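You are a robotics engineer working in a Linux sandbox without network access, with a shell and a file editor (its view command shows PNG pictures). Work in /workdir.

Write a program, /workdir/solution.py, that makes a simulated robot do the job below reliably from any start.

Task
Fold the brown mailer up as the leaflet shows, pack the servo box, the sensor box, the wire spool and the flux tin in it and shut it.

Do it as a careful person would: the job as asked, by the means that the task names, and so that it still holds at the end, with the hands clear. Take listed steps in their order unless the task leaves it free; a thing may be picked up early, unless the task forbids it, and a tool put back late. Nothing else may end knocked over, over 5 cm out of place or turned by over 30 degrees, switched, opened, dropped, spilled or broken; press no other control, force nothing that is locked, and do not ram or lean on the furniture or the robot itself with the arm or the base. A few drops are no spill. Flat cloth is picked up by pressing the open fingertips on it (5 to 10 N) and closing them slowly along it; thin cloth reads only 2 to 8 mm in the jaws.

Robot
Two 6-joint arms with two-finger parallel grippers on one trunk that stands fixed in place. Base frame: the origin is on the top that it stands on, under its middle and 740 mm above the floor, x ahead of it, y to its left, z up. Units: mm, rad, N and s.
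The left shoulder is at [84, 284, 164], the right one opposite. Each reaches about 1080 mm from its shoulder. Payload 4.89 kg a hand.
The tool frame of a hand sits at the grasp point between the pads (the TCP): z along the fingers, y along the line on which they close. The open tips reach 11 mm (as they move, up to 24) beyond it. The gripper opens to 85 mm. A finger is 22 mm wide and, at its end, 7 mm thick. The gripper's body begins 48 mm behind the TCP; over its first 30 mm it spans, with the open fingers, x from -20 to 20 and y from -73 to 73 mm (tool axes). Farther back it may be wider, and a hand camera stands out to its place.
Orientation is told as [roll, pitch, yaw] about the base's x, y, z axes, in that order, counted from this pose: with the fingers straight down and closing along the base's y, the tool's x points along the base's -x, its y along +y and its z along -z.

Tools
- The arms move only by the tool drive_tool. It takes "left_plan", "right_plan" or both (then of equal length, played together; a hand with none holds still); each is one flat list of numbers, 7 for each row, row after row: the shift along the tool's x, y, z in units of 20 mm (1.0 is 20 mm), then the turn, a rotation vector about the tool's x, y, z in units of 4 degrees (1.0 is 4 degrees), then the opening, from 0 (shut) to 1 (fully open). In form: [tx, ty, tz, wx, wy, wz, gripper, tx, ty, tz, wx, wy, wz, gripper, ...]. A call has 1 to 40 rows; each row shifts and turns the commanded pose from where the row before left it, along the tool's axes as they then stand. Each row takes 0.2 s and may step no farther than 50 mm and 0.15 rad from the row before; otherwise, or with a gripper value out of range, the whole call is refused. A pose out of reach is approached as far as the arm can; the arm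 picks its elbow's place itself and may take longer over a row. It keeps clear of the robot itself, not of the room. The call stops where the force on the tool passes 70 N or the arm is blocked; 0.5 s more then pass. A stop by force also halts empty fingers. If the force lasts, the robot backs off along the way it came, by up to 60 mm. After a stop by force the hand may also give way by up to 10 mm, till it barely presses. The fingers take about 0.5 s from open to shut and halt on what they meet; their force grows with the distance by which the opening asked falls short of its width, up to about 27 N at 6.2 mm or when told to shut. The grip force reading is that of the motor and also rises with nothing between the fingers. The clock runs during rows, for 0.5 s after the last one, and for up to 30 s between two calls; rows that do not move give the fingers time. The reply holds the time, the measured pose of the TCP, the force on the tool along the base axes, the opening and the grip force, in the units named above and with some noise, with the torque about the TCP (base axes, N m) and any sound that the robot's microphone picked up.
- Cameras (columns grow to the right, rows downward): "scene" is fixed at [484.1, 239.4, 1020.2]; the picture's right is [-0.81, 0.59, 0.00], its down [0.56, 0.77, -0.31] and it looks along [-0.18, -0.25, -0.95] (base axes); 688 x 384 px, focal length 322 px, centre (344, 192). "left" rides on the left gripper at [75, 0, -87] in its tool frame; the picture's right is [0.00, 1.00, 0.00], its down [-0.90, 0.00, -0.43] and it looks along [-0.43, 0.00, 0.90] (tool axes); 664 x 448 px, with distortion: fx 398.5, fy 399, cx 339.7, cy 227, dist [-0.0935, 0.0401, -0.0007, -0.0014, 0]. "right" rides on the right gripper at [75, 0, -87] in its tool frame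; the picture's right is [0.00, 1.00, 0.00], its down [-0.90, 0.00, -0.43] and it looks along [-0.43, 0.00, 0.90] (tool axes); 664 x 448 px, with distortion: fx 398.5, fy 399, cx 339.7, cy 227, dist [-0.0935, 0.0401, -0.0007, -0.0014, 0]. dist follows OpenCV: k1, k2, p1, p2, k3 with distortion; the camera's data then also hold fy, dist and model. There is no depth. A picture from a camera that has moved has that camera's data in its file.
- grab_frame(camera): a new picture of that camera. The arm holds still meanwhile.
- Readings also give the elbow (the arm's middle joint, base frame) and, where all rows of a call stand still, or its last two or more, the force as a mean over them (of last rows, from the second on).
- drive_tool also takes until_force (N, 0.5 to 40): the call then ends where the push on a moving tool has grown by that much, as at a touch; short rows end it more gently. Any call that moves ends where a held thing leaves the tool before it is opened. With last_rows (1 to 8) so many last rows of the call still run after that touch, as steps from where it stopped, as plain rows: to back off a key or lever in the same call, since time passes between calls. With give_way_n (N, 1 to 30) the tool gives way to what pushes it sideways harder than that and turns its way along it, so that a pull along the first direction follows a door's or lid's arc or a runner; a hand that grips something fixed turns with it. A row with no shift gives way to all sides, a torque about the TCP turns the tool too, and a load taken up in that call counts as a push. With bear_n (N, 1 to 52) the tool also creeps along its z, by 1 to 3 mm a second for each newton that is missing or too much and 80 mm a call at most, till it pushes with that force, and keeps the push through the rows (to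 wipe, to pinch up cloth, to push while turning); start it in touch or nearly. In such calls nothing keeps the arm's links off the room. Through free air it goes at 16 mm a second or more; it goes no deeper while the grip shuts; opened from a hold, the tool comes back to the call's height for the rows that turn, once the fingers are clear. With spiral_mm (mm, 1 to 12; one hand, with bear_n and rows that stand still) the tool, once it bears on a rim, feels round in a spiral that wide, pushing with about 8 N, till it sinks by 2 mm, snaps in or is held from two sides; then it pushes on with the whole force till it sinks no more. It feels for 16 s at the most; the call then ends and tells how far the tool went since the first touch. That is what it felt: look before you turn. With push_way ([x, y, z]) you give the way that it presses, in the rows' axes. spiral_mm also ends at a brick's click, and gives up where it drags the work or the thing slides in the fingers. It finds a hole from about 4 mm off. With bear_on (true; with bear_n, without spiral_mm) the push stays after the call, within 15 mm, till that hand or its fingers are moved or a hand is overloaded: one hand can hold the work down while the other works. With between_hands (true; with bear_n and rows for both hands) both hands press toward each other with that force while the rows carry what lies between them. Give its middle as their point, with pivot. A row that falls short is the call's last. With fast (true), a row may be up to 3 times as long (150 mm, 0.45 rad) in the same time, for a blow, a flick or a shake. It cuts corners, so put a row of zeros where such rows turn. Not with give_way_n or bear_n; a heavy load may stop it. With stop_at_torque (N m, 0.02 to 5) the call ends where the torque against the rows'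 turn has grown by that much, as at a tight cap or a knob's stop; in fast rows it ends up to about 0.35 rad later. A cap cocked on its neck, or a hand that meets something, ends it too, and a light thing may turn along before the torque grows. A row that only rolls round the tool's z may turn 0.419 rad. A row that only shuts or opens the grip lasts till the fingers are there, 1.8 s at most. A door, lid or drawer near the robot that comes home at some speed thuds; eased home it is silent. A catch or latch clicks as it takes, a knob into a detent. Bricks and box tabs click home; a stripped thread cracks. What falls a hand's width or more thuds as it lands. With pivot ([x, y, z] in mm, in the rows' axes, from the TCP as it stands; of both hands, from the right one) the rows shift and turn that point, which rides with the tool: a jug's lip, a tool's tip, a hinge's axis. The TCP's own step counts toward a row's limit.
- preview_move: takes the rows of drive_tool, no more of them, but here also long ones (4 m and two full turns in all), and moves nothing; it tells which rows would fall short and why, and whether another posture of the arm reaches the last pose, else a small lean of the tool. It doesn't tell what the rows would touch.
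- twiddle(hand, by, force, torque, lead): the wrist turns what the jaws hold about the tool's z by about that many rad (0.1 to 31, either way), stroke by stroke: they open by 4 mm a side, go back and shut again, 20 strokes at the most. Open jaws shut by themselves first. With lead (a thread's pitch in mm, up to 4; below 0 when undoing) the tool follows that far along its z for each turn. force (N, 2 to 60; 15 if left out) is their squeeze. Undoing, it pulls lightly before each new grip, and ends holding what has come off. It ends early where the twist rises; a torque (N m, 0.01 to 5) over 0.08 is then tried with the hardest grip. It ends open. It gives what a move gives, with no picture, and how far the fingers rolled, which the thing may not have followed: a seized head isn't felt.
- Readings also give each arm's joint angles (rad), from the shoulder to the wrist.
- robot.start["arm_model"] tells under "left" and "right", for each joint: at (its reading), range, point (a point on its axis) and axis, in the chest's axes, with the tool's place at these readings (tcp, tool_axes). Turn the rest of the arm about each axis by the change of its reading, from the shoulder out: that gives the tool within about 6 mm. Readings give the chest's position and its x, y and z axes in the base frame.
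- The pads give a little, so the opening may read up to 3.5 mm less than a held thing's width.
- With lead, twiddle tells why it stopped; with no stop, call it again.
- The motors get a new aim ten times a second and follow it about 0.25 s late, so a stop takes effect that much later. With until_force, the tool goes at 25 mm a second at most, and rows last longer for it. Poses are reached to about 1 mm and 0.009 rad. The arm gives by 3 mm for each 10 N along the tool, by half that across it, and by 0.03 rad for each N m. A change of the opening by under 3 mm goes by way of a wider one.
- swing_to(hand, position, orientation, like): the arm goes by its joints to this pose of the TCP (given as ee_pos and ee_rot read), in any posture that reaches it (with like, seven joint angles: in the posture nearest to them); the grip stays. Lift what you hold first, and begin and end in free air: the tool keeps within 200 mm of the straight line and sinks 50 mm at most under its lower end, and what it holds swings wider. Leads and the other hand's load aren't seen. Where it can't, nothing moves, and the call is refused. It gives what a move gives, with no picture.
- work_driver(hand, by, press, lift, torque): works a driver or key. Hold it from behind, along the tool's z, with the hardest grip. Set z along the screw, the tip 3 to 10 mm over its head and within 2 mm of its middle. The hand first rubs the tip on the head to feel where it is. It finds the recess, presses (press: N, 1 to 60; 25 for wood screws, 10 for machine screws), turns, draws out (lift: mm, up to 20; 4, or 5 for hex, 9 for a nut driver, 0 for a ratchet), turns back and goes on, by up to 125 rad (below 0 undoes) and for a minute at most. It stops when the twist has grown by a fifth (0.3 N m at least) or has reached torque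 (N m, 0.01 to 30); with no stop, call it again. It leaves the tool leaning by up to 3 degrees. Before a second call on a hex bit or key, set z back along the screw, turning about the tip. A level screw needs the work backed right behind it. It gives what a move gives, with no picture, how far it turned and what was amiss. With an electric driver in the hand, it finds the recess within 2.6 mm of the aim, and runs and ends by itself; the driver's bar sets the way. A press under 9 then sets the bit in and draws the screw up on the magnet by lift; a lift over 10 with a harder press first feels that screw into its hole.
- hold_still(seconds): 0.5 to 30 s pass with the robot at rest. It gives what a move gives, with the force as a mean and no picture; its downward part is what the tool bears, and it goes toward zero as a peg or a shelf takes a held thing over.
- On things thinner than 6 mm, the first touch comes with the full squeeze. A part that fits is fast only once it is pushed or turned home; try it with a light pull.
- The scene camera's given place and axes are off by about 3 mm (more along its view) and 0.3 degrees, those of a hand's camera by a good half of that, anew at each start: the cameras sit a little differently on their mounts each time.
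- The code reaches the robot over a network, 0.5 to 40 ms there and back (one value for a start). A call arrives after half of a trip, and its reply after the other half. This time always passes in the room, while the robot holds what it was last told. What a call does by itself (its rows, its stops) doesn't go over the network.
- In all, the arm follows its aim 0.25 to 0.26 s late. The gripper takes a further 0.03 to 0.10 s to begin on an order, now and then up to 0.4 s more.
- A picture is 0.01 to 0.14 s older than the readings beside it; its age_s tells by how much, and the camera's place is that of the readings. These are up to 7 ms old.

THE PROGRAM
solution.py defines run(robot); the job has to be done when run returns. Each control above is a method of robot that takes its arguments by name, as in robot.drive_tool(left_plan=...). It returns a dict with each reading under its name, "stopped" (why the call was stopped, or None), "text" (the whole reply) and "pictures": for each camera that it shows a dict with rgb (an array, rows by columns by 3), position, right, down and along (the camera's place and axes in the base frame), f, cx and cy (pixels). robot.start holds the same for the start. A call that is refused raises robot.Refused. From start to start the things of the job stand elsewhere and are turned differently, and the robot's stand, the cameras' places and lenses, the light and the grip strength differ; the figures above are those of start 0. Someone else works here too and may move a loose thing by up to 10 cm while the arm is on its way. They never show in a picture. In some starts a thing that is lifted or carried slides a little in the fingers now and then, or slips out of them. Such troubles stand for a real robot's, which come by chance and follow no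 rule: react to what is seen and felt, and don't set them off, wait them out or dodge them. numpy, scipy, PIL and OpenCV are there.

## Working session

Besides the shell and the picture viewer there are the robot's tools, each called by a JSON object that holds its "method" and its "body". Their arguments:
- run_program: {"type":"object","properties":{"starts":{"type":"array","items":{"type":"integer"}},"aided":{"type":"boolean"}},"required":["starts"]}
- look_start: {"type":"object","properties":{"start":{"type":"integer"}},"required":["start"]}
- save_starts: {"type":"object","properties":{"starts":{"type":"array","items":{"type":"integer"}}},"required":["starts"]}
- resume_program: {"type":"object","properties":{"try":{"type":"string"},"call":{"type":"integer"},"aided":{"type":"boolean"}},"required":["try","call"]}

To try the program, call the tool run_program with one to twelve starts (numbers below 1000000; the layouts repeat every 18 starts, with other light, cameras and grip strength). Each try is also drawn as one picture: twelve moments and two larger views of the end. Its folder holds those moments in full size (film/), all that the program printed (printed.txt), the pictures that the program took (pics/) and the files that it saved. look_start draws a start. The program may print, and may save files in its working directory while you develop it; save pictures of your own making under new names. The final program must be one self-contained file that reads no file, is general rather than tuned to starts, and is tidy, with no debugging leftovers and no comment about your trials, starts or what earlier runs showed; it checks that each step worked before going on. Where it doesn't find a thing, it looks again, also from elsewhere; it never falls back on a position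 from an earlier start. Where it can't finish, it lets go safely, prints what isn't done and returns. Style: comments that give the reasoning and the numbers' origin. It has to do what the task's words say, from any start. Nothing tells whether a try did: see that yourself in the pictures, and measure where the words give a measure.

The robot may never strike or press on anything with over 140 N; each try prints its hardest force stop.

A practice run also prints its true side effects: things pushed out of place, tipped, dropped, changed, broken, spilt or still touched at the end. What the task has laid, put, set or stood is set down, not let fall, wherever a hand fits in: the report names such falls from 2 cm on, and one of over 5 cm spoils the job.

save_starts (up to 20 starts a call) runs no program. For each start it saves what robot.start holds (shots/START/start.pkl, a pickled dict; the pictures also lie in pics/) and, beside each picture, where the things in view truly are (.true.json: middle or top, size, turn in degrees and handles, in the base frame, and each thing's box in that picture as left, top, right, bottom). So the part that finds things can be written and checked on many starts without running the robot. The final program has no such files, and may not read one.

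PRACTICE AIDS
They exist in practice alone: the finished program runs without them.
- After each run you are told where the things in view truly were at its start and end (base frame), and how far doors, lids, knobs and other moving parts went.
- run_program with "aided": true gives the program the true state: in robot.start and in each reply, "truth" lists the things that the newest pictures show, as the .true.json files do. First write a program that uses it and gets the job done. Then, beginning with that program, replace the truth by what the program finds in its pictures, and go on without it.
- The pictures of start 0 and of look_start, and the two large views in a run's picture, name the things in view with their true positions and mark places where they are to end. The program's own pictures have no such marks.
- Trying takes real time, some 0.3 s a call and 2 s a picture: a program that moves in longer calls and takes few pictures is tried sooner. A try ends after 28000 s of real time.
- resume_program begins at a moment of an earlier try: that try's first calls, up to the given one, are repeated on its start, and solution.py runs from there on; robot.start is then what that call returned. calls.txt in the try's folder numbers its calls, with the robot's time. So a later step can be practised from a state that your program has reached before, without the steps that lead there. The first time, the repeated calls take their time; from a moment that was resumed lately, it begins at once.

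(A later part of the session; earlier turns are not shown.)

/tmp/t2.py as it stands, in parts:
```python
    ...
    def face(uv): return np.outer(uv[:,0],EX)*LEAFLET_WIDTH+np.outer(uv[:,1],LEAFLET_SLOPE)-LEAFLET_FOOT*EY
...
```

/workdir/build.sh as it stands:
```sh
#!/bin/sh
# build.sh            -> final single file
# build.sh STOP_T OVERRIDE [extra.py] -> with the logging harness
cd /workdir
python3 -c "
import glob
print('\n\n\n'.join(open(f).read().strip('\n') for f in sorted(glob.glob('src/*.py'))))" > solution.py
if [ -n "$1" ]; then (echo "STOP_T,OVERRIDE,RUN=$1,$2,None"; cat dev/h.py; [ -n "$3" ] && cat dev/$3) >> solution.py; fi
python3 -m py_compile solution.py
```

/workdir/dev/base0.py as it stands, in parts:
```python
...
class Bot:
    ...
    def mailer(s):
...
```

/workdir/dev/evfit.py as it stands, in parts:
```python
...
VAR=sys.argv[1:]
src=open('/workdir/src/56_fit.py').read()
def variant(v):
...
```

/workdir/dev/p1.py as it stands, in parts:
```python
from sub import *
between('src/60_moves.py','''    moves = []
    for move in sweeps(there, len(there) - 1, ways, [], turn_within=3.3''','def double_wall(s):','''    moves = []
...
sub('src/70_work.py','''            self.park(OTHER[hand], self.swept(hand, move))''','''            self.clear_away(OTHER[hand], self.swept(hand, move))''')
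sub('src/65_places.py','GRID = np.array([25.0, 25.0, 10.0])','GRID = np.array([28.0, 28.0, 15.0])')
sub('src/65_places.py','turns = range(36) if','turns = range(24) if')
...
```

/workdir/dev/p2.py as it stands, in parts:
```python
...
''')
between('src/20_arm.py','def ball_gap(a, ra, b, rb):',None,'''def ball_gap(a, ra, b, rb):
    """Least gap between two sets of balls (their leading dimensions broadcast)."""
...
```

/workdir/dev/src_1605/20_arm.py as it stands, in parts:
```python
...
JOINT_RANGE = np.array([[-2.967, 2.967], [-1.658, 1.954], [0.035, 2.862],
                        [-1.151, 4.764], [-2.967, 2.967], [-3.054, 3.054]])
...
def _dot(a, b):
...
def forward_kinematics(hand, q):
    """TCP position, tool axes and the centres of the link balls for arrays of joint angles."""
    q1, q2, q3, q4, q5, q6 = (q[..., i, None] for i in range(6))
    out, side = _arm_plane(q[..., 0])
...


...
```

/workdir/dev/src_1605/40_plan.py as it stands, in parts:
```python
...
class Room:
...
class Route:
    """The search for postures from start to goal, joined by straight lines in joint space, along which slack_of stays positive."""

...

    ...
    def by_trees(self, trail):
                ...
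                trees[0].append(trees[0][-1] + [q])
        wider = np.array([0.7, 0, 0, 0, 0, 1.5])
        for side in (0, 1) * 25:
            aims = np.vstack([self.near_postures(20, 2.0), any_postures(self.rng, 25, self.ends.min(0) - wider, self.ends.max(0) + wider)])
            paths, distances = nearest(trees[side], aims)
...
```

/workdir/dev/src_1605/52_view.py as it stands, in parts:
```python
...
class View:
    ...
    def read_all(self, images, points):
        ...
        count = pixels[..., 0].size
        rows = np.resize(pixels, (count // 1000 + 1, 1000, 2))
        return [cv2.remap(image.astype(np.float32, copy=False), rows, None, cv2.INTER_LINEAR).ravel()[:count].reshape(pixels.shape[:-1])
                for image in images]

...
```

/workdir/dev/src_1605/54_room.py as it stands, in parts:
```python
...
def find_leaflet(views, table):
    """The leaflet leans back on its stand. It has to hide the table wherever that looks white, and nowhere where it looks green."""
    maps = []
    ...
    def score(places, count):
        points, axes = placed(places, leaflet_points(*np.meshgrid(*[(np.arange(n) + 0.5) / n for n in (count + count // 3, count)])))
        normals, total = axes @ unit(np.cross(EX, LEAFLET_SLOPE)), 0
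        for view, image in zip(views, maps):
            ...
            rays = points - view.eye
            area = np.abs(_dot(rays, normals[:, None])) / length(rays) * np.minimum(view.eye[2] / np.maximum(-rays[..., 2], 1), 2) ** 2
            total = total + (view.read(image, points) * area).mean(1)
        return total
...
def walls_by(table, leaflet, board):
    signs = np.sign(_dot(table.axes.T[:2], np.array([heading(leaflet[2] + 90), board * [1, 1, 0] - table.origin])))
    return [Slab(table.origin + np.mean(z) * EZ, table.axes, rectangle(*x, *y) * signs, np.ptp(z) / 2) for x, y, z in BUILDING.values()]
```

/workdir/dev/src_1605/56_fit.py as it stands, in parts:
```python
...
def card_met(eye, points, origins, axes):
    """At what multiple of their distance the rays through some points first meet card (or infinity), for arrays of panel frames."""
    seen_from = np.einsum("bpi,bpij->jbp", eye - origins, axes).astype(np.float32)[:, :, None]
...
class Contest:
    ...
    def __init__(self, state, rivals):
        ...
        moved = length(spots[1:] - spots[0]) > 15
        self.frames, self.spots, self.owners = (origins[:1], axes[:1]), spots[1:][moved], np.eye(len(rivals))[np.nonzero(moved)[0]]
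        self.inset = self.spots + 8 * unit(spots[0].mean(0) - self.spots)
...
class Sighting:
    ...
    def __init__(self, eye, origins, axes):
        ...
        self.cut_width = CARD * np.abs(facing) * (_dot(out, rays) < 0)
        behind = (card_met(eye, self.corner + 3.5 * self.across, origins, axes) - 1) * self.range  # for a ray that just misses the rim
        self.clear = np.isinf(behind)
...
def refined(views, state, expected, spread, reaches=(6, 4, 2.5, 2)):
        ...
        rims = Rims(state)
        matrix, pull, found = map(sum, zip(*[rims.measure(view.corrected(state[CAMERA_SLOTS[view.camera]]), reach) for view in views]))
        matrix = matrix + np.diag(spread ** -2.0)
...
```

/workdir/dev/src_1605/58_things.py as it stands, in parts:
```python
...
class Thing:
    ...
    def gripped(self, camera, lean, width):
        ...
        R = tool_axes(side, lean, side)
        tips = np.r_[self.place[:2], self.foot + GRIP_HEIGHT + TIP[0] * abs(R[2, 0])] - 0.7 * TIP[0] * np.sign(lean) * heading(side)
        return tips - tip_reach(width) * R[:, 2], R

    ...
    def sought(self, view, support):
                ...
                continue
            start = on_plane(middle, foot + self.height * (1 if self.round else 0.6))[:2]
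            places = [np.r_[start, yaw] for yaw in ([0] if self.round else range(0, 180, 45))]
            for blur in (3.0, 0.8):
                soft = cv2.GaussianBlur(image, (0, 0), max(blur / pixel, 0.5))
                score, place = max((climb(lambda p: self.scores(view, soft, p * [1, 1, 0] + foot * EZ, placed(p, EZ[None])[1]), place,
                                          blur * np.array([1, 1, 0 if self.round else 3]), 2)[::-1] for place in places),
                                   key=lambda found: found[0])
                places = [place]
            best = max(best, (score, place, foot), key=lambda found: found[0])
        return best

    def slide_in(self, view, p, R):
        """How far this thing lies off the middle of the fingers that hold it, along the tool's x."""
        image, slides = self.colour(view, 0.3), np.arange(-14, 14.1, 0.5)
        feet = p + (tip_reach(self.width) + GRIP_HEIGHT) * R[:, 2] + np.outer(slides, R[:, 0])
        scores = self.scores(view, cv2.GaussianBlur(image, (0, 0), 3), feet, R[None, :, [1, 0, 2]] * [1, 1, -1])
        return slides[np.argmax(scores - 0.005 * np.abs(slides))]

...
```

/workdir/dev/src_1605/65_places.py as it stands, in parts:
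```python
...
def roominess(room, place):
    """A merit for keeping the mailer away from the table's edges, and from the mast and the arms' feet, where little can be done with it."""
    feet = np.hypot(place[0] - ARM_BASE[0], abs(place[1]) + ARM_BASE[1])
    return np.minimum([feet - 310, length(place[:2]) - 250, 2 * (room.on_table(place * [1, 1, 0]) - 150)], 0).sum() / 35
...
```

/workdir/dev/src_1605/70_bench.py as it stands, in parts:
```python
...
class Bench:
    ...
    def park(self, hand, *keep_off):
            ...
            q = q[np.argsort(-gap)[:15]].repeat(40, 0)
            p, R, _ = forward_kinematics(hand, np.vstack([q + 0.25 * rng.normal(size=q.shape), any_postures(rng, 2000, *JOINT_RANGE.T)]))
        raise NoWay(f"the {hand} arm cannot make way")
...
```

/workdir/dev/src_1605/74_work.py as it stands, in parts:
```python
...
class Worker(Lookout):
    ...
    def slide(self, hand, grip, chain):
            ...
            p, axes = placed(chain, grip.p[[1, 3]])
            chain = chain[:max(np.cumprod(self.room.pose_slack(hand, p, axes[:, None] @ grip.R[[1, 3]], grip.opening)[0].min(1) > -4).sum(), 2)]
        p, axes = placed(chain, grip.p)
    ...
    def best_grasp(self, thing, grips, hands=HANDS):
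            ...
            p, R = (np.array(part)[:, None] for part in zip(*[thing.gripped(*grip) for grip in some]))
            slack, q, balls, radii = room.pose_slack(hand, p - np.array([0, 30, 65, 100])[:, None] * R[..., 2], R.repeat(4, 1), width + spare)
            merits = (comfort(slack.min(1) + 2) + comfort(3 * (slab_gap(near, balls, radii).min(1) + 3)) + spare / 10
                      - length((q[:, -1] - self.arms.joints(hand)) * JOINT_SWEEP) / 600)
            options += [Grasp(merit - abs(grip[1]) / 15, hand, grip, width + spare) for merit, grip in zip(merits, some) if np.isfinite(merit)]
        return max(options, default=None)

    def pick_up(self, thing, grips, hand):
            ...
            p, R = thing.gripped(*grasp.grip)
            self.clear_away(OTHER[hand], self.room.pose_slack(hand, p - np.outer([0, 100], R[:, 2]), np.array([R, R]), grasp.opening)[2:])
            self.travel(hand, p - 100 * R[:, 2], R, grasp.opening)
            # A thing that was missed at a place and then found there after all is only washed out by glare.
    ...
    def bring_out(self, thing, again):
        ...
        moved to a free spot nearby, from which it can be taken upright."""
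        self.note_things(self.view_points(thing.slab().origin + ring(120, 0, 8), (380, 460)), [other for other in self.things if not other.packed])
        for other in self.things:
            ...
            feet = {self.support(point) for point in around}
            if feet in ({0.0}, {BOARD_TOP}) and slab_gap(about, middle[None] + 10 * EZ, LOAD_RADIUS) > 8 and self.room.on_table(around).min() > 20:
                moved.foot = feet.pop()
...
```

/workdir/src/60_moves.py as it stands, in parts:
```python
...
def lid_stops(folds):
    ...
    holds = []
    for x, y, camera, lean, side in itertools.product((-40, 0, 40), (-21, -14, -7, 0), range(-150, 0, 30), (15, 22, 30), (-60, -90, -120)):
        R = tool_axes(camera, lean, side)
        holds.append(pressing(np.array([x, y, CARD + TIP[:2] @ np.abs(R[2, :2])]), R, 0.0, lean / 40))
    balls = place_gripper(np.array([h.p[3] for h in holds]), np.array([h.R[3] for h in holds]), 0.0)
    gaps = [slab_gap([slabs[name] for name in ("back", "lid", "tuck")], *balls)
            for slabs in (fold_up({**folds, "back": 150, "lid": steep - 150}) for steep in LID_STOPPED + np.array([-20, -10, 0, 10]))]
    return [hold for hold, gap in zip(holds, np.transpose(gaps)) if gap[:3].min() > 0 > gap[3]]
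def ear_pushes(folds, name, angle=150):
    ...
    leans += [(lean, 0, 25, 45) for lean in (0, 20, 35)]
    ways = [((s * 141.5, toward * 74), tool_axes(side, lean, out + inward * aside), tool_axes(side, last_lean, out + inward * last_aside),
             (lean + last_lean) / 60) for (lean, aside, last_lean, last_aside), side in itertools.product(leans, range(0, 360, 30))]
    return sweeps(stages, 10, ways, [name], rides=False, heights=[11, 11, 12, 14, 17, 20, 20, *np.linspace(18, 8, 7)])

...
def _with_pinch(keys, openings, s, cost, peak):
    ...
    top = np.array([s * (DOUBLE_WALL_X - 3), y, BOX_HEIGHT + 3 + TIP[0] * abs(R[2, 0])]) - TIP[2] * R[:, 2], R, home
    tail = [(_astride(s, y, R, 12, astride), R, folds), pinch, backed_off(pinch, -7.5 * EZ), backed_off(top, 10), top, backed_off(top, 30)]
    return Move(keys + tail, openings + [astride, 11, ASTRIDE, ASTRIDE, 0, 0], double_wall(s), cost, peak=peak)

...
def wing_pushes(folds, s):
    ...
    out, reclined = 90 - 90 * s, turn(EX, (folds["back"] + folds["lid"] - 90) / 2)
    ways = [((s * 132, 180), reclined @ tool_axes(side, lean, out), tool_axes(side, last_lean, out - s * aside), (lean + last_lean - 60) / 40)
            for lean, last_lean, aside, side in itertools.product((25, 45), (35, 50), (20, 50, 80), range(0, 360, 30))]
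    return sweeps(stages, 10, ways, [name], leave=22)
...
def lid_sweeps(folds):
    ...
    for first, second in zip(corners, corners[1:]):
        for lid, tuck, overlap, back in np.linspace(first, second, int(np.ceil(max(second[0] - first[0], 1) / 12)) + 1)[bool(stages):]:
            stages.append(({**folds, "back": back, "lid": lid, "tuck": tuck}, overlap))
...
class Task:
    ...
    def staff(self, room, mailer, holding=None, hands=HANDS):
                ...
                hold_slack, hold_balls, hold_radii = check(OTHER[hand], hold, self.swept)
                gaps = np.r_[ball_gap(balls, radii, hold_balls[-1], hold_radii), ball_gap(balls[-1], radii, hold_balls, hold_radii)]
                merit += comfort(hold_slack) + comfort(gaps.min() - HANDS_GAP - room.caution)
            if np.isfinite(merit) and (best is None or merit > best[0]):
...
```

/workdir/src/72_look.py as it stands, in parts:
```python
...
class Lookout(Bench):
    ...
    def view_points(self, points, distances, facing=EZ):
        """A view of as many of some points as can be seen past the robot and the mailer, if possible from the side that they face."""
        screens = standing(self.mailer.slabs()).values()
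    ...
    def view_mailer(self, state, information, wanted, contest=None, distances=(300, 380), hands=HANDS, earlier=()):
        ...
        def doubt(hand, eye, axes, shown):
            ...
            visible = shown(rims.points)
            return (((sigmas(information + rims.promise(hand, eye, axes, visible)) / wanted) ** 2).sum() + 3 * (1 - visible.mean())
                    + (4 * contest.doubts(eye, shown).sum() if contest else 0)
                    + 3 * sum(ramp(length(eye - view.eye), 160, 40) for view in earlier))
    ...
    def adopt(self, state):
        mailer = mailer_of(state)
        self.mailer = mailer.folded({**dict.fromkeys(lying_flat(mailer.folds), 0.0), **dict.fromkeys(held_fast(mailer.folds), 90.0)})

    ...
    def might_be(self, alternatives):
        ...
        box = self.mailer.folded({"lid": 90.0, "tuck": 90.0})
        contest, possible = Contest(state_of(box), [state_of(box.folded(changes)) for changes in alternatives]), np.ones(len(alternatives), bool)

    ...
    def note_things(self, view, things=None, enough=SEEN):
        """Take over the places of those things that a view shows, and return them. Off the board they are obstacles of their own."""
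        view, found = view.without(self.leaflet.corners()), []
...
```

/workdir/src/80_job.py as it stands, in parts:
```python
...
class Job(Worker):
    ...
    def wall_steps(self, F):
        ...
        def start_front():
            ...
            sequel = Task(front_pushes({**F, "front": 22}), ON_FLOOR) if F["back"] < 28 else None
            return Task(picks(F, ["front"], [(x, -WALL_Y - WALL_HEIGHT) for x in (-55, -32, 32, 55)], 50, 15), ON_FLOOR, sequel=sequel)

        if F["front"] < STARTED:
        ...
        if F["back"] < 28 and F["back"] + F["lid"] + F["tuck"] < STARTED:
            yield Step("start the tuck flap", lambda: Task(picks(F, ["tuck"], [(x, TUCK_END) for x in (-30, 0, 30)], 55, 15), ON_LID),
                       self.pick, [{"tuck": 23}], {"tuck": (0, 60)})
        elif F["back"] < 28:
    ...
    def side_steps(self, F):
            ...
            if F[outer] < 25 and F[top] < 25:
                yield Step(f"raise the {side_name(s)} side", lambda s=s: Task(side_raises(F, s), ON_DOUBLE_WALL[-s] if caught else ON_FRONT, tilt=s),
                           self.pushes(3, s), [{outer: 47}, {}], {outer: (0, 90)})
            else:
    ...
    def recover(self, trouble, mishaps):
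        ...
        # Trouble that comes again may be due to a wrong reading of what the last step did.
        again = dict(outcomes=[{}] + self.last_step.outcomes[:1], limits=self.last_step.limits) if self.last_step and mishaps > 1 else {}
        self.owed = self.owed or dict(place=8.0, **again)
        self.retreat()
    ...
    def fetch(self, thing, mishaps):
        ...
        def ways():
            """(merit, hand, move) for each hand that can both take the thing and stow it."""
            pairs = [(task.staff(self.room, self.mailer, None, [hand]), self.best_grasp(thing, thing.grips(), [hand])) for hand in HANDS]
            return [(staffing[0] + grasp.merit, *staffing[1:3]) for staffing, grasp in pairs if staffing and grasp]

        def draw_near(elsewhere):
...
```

```bash
cd /workdir && cat src/*.py > /tmp/before_src.py && cat > /tmp/e.py <<'E'
from dev.sub import *
f='src/20_arm.py'
sub(f,"    q1, q2, q3, q4, q5, q6 = (q[..., i, None] for i in range(6))","    q2, q3, q4, q5, q6 = (q[..., i, None] for i in range(1, 6))")
f='src/40_plan.py'
sub(f,'"""The search for postures from start to goal, joined by straight lines in joint space, along which slack_of stays positive."""','"""The search for a chain of straight lines in joint space from start to goal, along which slack_of stays positive."""')
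sub(f,'''        wider = np.array([0.7, 0, 0, 0, 0, 1.5])
''','''        wider = np.array([0.7, 0, 0, 0, 0, 1.5])
        bounds = self.ends.min(0) - wider, self.ends.max(0) + wider
''')
sub(f,"25, self.ends.min(0) - wider, self.ends.max(0) + wider)])","25, *bounds)])")
f='src/52_view.py'
sub(f,'''        return [cv2.remap(image.astype(np.float32, copy=False), rows, None, cv2.INTER_LINEAR).ravel()[:count].reshape(pixels.shape[:-1])
                for image in images]''','''        values = [cv2.remap(image.astype(np.float32, copy=False), rows, None, cv2.INTER_LINEAR) for image in images]
        return [some.ravel()[:count].reshape(pixels.shape[:-1]) for some in values]''')
sub(f,"        rows = np.resize(pixels, (count // 1000 + 1, 1000, 2))\n","        rows = np.resize(pixels, (count // 1000 + 1, 1000, 2))  # OpenCV limits a map's width and height\n")
f='src/54_room.py'
sub(f,'"""The leaflet leans back on its stand. It has to hide the table wherever that looks white, and nowhere where it looks green."""','"""The leaflet leans back on its stand. It has to hide the table where that looks white, and not where it is green."""')
sub(f,'''        points, axes = placed(places, leaflet_points(*np.meshgrid(*[(np.arange(n) + 0.5) / n for n in (count + count // 3, count)])))
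''','''        shares = [(np.arange(n) + 0.5) / n for n in (count + count // 3, count)]
        points, axes = placed(places, leaflet_points(*np.meshgrid(*shares)))
''')
sub(f,'''            area = np.abs(_dot(rays, normals[:, None])) / length(rays) * np.minimum(view.eye[2] / np.maximum(-rays[..., 2], 1), 2) ** 2
''','''            scale = np.minimum(view.eye[2] / np.maximum(-rays[..., 2], 1), 2)
            area = np.abs(_dot(rays, normals[:, None])) / length(rays) * scale ** 2
''')
sub(f,"np.ptp(z) / 2) for x, y, z in BUILDING.values()]","np.ptp(z) / 2)\n            for x, y, z in BUILDING.values()]")
f='src/56_fit.py'
sub(f,'"""At what multiple of their distance the rays through some points first meet card (or infinity), for arrays of panel frames."""','"""At what multiple of their distance the rays through some points first meet card, for arrays of panel frames."""')
sub(f,"        self.frames, self.spots, self.owners = (origins[:1], axes[:1]), spots[1:][moved], np.eye(len(rivals))[np.nonzero(moved)[0]]","        self.frames, self.spots = (origins[:1], axes[:1]), spots[1:][moved]\n        self.owners = np.eye(len(rivals))[np.nonzero(moved)[0]]")
sub(f,"        behind = (card_met(eye, self.corner + 3.5 * self.across, origins, axes) - 1) * self.range  # for a ray that just misses the rim","        past_rim = self.corner + 3.5 * self.across\n        behind = (card_met(eye, past_rim, origins, axes) - 1) * self.range")
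sub(f,"        matrix, pull, found = map(sum, zip(*[rims.measure(view.corrected(state[CAMERA_SLOTS[view.camera]]), reach) for view in views]))","        measured = [rims.measure(view.corrected(state[CAMERA_SLOTS[view.camera]]), reach) for view in views]\n        matrix, pull, found = map(sum, zip(*measured))")
f='src/58_things.py'
sub(f,"        tips = np.r_[self.place[:2], self.foot + GRIP_HEIGHT + TIP[0] * abs(R[2, 0])] - 0.7 * TIP[0] * np.sign(lean) * heading(side)","        tips = np.r_[self.place[:2], self.foot + GRIP_HEIGHT + TIP[0] * abs(R[2, 0])]\n        tips = tips - 0.7 * TIP[0] * np.sign(lean) * heading(side)")
between(f,"            start = on_plane(middle, foot + self.height * (1 if self.round else 0.6))[:2]\n","    def slide_in",'''            start = on_plane(middle, foot + self.height * (1 if self.round else 0.6))[:2]
            best = max(best, (*self._sharpened(view, image, pixel, start, foot), foot), key=lambda found: found[0])
        return best

    def _sharpened(self, view, image, pixel, start, foot):
        """The best (score, place) near a point, first in a much blurred image and then in a sharper one."""
        def score_of(places):
            return self.scores(view, soft, places * [1, 1, 0] + foot * EZ, placed(places, EZ[None])[1])

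        starts = [np.r_[start, yaw] for yaw in ([0] if self.round else range(0, 180, 45))]
        for blur in (3.0, 0.8):
            soft, steps = cv2.GaussianBlur(image, (0, 0), max(blur / pixel, 0.5)), blur * np.array([1, 1, 0 if self.round else 3])
            place, score = max((climb(score_of, start, steps, 2) for start in starts), key=lambda found: found[1])
            starts = [place]
        return score, place

''')
f='src/60_moves.py'
sub(f,"    for x, y, camera, lean, side in itertools.product((-40, 0, 40), (-21, -14, -7, 0), range(-150, 0, 30), (15, 22, 30), (-60, -90, -120)):","    for x, y, camera, lean, side in itertools.product((-40, 0, 40), (-21, -14, -7, 0), range(-150, 0, 30),\n                                                      (15, 22, 30), (-60, -90, -120)):")
sub(f,'''    gaps = [slab_gap([slabs[name] for name in ("back", "lid", "tuck")], *balls)
            for slabs in (fold_up({**folds, "back": 150, "lid": steep - 150}) for steep in LID_STOPPED + np.array([-20, -10, 0, 10]))]''','''    stages = [fold_up({**folds, "back": 150, "lid": LID_STOPPED + more - 150}) for more in (-20, -10, 0, 10)]
    gaps = [slab_gap([slabs[name] for name in ("back", "lid", "tuck")], *balls) for slabs in stages]''')
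sub(f,'''    ways = [((s * 141.5, toward * 74), tool_axes(side, lean, out + inward * aside), tool_axes(side, last_lean, out + inward * last_aside),
             (lean + last_lean) / 60) for (lean, aside, last_lean, last_aside), side in itertools.product(leans, range(0, 360, 30))]''','''    ways = [((s * 141.5, toward * 74), tool_axes(side, lean, out + inward * aside),
             tool_axes(side, last_lean, out + inward * last_aside), (lean + last_lean) / 60)
            for (lean, aside, last_lean, last_aside), side in itertools.product(leans, range(0, 360, 30))]''')
sub(f,"pinch, backed_off(pinch, -7.5 * EZ), backed_off(top, 10), top, backed_off(top, 30)]","pinch, backed_off(pinch, -7.5 * EZ),\n            backed_off(top, 10), top, backed_off(top, 30)]")
sub(f,"tool_axes(side, last_lean, out - s * aside), (lean + last_lean - 60) / 40)","tool_axes(side, last_lean, out - s * aside),\n             (lean + last_lean - 60) / 40)")
sub(f,"        for lid, tuck, overlap, back in np.linspace(first, second, int(np.ceil(max(second[0] - first[0], 1) / 12)) + 1)[bool(stages):]:","        count = int(np.ceil(max(second[0] - first[0], 1) / 12)) + 1\n        for lid, tuck, overlap, back in np.linspace(first, second, count)[bool(stages):]:")
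sub(f,"hold_balls[-1], hold_radii), ball_gap(balls[-1], radii, hold_balls, hold_radii)]","hold_balls[-1], hold_radii),\n                             ball_gap(balls[-1], radii, hold_balls, hold_radii)]")
f='src/65_places.py'
sub(f,'''"""A merit for keeping the mailer away from the table's edges, and from the mast and the arms' feet, where little can be done with it."""''','''"""A merit for keeping the mailer away from the table's edges, and from the mast and the arms' feet,
    where little can be done with it."""''')
f='src/70_bench.py'
sub(f,"            p, R, _ = forward_kinematics(hand, np.vstack([q + 0.25 * rng.normal(size=q.shape), any_postures(rng, 2000, *JOINT_RANGE.T)]))","            q = np.vstack([q + 0.25 * rng.normal(size=q.shape), any_postures(rng, 2000, *JOINT_RANGE.T)])\n            p, R, _ = forward_kinematics(hand, q)")
f='src/72_look.py'
sub(f,'"""A view of as many of some points as can be seen past the robot and the mailer, if possible from the side that they face."""','"""A view of as many of some points as can be seen past the robot and the mailer, best from the side that they face."""')
sub(f,'''            return (((sigmas(information + rims.promise(hand, eye, axes, visible)) / wanted) ** 2).sum() + 3 * (1 - visible.mean())
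''','''            left_open = sigmas(information + rims.promise(hand, eye, axes, visible))
            return (((left_open / wanted) ** 2).sum() + 3 * (1 - visible.mean())
''')
sub(f,"        self.mailer = mailer.folded({**dict.fromkeys(lying_flat(mailer.folds), 0.0), **dict.fromkeys(held_fast(mailer.folds), 90.0)})","        flat, fast = dict.fromkeys(lying_flat(mailer.folds), 0.0), dict.fromkeys(held_fast(mailer.folds), 90.0)\n        self.mailer = mailer.folded({**flat, **fast})")
sub(f,"        contest, possible = Contest(state_of(box), [state_of(box.folded(changes)) for changes in alternatives]), np.ones(len(alternatives), bool)","        contest = Contest(state_of(box), [state_of(box.folded(changes)) for changes in alternatives])\n        possible = np.ones(len(alternatives), bool)")
sub(f,'"""Take over the places of those things that a view shows, and return them. Off the board they are obstacles of their own."""','"""Take over the places of those things that a view shows, and return them. Off the board each is an obstacle."""')
f='src/74_work.py'
sub(f,"            chain = chain[:max(np.cumprod(self.room.pose_slack(hand, p, axes[:, None] @ grip.R[[1, 3]], grip.opening)[0].min(1) > -4).sum(), 2)]","            slack = self.room.pose_slack(hand, p, axes[:, None] @ grip.R[[1, 3]], grip.opening)[0].min(1)\n            chain = chain[:max(np.cumprod(slack > -4).sum(), 2)]")
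sub(f,"            slack, q, balls, radii = room.pose_slack(hand, p - np.array([0, 30, 65, 100])[:, None] * R[..., 2], R.repeat(4, 1), width + spare)","            way_in = p - np.array([0, 30, 65, 100])[:, None] * R[..., 2]\n            slack, q, balls, radii = room.pose_slack(hand, way_in, R.repeat(4, 1), width + spare)")
sub(f,"hand, grip, width + spare) for merit, grip in zip(merits, some) if np.isfinite(merit)]","hand, grip, width + spare)\n                        for merit, grip in zip(merits, some) if np.isfinite(merit)]")
sub(f,"            self.clear_away(OTHER[hand], self.room.pose_slack(hand, p - np.outer([0, 100], R[:, 2]), np.array([R, R]), grasp.opening)[2:])\n            self.travel(hand, p - 100 * R[:, 2], R, grasp.opening)","            above = p - 100 * R[:, 2]\n            passed = self.room.pose_slack(hand, np.array([p, above]), np.array([R, R]), grasp.opening)[2:]\n            self.clear_away(OTHER[hand], passed)\n            self.travel(hand, above, R, grasp.opening)")
sub(f,"        self.note_things(self.view_points(thing.slab().origin + ring(120, 0, 8), (380, 460)), [other for other in self.things if not other.packed])","        view = self.view_points(thing.slab().origin + ring(120, 0, 8), (380, 460))\n        self.note_things(view, [other for other in self.things if not other.packed])")
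sub(f,"            if feet in ({0.0}, {BOARD_TOP}) and slab_gap(about, middle[None] + 10 * EZ, LOAD_RADIUS) > 8 and self.room.on_table(around).min() > 20:","            level = feet in ({0.0}, {BOARD_TOP}) and self.room.on_table(around).min() > 20\n            if level and slab_gap(about, middle[None] + 10 * EZ, LOAD_RADIUS) > 8:")
f='src/80_job.py'
sub(f,'''            return Task(picks(F, ["front"], [(x, -WALL_Y - WALL_HEIGHT) for x in (-55, -32, 32, 55)], 50, 15), ON_FLOOR, sequel=sequel)
''','''            edges = [(x, -WALL_Y - WALL_HEIGHT) for x in (-55, -32, 32, 55)]
            return Task(picks(F, ["front"], edges, 50, 15), ON_FLOOR, sequel=sequel)

        def start_tuck():
            return Task(picks(F, ["tuck"], [(x, TUCK_END) for x in (-30, 0, 30)], 55, 15), ON_LID)
''')
sub(f,'''            yield Step("start the tuck flap", lambda: Task(picks(F, ["tuck"], [(x, TUCK_END) for x in (-30, 0, 30)], 55, 15), ON_LID),
                       self.pick, [{"tuck": 23}], {"tuck": (0, 60)})''','''            yield Step("start the tuck flap", start_tuck, self.pick, [{"tuck": 23}], {"tuck": (0, 60)})''')
sub(f,'''                yield Step(f"raise the {side_name(s)} side", lambda s=s: Task(side_raises(F, s), ON_DOUBLE_WALL[-s] if caught else ON_FRONT, tilt=s),
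''','''                holds = ON_DOUBLE_WALL[-s] if caught else ON_FRONT
                yield Step(f"raise the {side_name(s)} side", lambda s=s, holds=holds: Task(side_raises(F, s), holds, tilt=s),
''')
sub(f,'''        again = dict(outcomes=[{}] + self.last_step.outcomes[:1], limits=self.last_step.limits) if self.last_step and mishaps > 1 else {}
''','''        last = self.last_step
        again = dict(outcomes=[{}] + last.outcomes[:1], limits=last.limits) if last and mishaps > 1 else {}
''')
sub(f,"self.best_grasp(thing, thing.grips(), [hand])) for hand in HANDS]\n            return [(staffing","self.best_grasp(thing, thing.grips(), [hand]))\n                     for hand in HANDS]\n            return [(staffing")
E
cat dev/sub.py; PYTHONPATH=. python3 /tmp/e.py && ./build.sh && awk 'length>130' solution.py; sed -n 62,95p src/58_things.py; cat dev/drymany.sh dev/drysum.sh
```

```text
def sub(f,a,b):
    f='/workdir/'+f; s=open(f).read(); assert s.count(a)==1,(f,a,s.count(a)); open(f,'w').write(s.replace(a,b))
def between(f,a,b,new):
    f='/workdir/'+f; s=open(f).read(); assert s.count(a)==1,(f,a,s.count(a)); i=s.index(a); j=s.index(b,i+1) if b else len(s); open(f,'w').write(s[:i]+new+s[j:])
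                if fit.match > 0.75 and (fit.sigma < 2.6 * wanted).all() and (len(views) > 1 or oddity(fit.state, expected) < 0.5):
                  for side in (self.signs > 0, self.signs < 0)]
        return shares[0] - shares[1]

    def sought(self, view, support):
        """The best (score, place, foot) in a view. support gives the height of what lies under a point, or None off the table."""
        def on_plane(pixel, z):
            ray = (pixel - view.centre) / view.focal @ view.axes[:2] + view.axes[2]
            return view.eye + ray * (z - view.eye[2]) / min(ray[2], -0.05)

        pixel = length(on_plane(view.centre, self.height) - view.eye) / view.focal[0]
        image, best = self.colour(view, pixel), (0.0, None, None)
        _, _, sizes, middles = cv2.connectedComponentsWithStats((image > 0.5).astype(np.uint8))
        blobs = [i for i in np.argsort(-sizes[:, 4]) if i and sizes[i, 4] * pixel ** 2 > 80]
        for middle in middles[blobs[:5]]:
            foot = support(on_plane(middle, self.height + CARD))
            if foot is None:
                continue
            start = on_plane(middle, foot + self.height * (1 if self.round else 0.6))[:2]
            best = max(best, (*self._sharpened(view, image, pixel, start, foot), foot), key=lambda found: found[0])
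        return best

    def _sharpened(self, view, image, pixel, start, foot):
        """The best (score, place) near a point, first in a much blurred image and then in a sharper one."""
        def score_of(places):
            return self.scores(view, soft, places * [1, 1, 0] + foot * EZ, placed(places, EZ[None])[1])

        starts = [np.r_[start, yaw] for yaw in ([0] if self.round else range(0, 180, 45))]
        for blur in (3.0, 0.8):
            soft, steps = cv2.GaussianBlur(image, (0, 0), max(blur / pixel, 0.5)), blur * np.array([1, 1, 0 if self.round else 3])
            place, score = max((climb(score_of, start, steps, 2) for start in starts), key=lambda found: found[1])
            starts = [place]
        return score, place

    def slide_in(self, view, p, R):
#!/bin/bash
# usage: drymany.sh SEED... ; snapshot of src is used
cd /workdir; rm -rf /tmp/snap; mkdir -p /tmp/snap; cp src/*.py /tmp/snap; cat src/*.py > /tmp/dry_src.py; sed 's#/workdir/src#/tmp/snap#g' dev/dry2.py > /tmp/dry2_snap.py
for s in "$@"; do for k in 0 1 2 3 5 6 7 8 9 10 11 12 31 14 15 16 17; do echo $k.$s; done; done | xargs -P2 -I{} sh -c 'OMP_NUM_THREADS=1 OPENBLAS_NUM_THREADS=1 nice timeout 900 python3 /tmp/dry2_snap.py {} > /tmp/dry_{}.txt 2>&1'
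#!/bin/bash
for s in "$@"; do echo seed $s done $(grep -l "is folded" /tmp/dry_*.$s.txt | wc -l); for f in /tmp/dry_*.$s.txt; do n=$(grep -c '^(\|) (\|t (' $f); if [ $n -gt 0 ] || ! grep -q "is folded" $f; then echo "${f:9}: $(grep -o '(th[^)]*)\|(no[^)]*)' $f | sort | uniq -c | tr -s ' ' | tr '\n' ';') $(grep -h 'Not fin\|Error' $f) $(tail -1 $f | cut -c1-40)"; fi; done; done
```

```bash
cd /workdir && cat > /tmp/e.py <<'E'
from dev.sub import *
sub('src/72_look.py','''                if fit.match > 0.75 and (fit.sigma < 2.6 * wanted).all() and (len(views) > 1 or oddity(fit.state, expected) < 0.5):
''','''                credible = len(views) > 1 or oddity(fit.state, expected) < 0.5
                if credible and fit.match > 0.75 and (fit.sigma < 2.6 * wanted).all():
''')
E
PYTHONPATH=. python3 /tmp/e.py && ./build.sh; mkdir -p /tmp/old; cp /tmp/dry_{0,8,16,31}.10.txt /tmp/old/; dev/dry.sh 0.10 8.10 16.10 31.10; for k in 0 8 16 31; do diff <(sed 's/[0-9.]*s\b//g;s/cpu.*//' /tmp/old/dry_$k.10.txt) <(sed 's/[0-9.]*s\b//g;s/cpu.*//' /tmp/dry_$k.10.txt) | head -6; done; cat dev/evthings.py | head -30
```

```text
== 0.10: slides 6 troubles 0 trees 0  END t=883 cpu=20 pics=80
== 8.10: slides 11 troubles 0 trees 6  END t=1045 cpu=46 pics=89
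== 16.10: slides 9 troubles 0 trees 0  END t=1029 cpu=50 pics=95
== 31.10: slides 10 troubles 0 trees 1  END t=1000 cpu=36 pics=85
# evthings.py cache | eval : thing detection against truth on the views where note_things was called
exec(open('/workdir/dev/rp.py').read())
import re
def cases(pat):
    for dd in sorted(glob.glob('/workdir/runs/'+pat)):
        d=dd.split('/')[-1]
        try: R=recs(d); log=open(dd+'/log.txt').read()
        except Exception: continue
        calls={int(m[1]) for m in re.finditer(r'things (\d+) ',log)}
        J=[r for k,r in R if k=='judge']
        V=[r for k,r in R if k=='view']; boards=[r['board'] for r in V if r['board'] is not None]; leafs=[r['leaflet'] for r in V if r['leaflet'] is not None]
        T={}
        for r in V:
            for t in r['truth']: T[t['name']]=t
            if r['call'] in calls and boards: yield d,r,dict(T),boards[-1],leafs[-1]
out=[]
for d,r,T,board,leaf in cases(sys.argv[1]):
    v=view(d,r,False).without(leaf); m=T.get('brown mailer'); m=m and Mailer(*m['centre'][:2],m['yaw']); seen={t['name'] for t in r['truth']}
    def support(p):
        if m and (np.abs(m.from_base(p)[:2])<[SIDE_X,WALL_Y]).all(): return CARD
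        if cv2.pointPolygonTest(board[:,:2].astype('f4'),(float(p[0]),float(p[1])),True)>-3: return BOARD_TOP
        return 0.0 if length(p[:2])<900 else None
    for t in things_to_pack():
        s,p,f=t.sought(v,support); tr=T.get(t.name); vis=0; e=(np.nan,np.nan)
        if tr:
            t.place=np.r_[tr['centre'][:2],tr['yaw']]; t.foot=tr['centre'][2]-t.height/2; sl=t.slab()
            vis=v.read(v.free,sl.corners(sl.half)).mean()*(t.name in seen)
            if p is not None: e=(length(p[:2]-t.place[:2]),0 if t.round else abs(wrap(p[2]-t.place[2],180)))
        out.append((d,r['call'],r['camera'],t.name,float(s),float(vis),*e,float(length(v.eye-tr['centre'])) if tr else 0))
pickle.dump(out,open(sys.argv[2],'wb'))
```

```bash
cd /workdir && timeout 200 python3 dev/evthings.py 057_start77 /tmp/t.pkl && python3 dev/evthings_sum.py 0.55 /tmp/t.pkl | tail -12; tail -5 solution.py; df -h /workdir | tail -1
```

```text
servo box 0 full 4 missed 0 found 5 score pct [0.86 0.87 0.9 ] err [0.4 0.7 0.7] [0.3 0.9 0.9]
        print("The mailer is not known to be shut.")
        with contextlib.suppress(Trouble, robot.Refused):
            if job.mailer:
                job.unload()
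                job.retreat()
/dev/vda        252G  3.3G   78G   5% /
Traceback (most recent call last):
  File "/workdir/dev/evthings_sum.py", line 8, in <module>
    print(n,lo,'full',full.sum(),'missed',(full&~f).sum(),'found',f.sum(),'score pct',np.round(np.percentile(A[full,0],[2,10,50]),2),'err',np.round(np.nanpercentile(A[f,2],[50,95,100]),1) if f.any() else '',np.round(np.nanpercentile(A[f,3],[50,95,100]),1) if f.any() else '')
                                                                                               ~~~~~~~~~~~~~^^^^^^^^^^^^^^^^^^^^^
    return _quantile_unchecked(
        a, q, axis, out, overwrite_input, method, keepdims, weights)
    return _ureduce(a,
                    func=_quantile_ureduce_func,
    ...<5 lines>...
                    overwrite_input=overwrite_input,
                    method=method)
    r = func(a, **kwargs)
    result = _quantile(arr,
                       quantiles=q,
    ...<2 lines>...
                       out=out,
                       weights=wgt)
    slices_having_nans = np.isnan(arr[-1, ...])
                                  ~~~^^^^^^^^^
IndexError: index -1 is out of bounds for axis 0 with size 0
```

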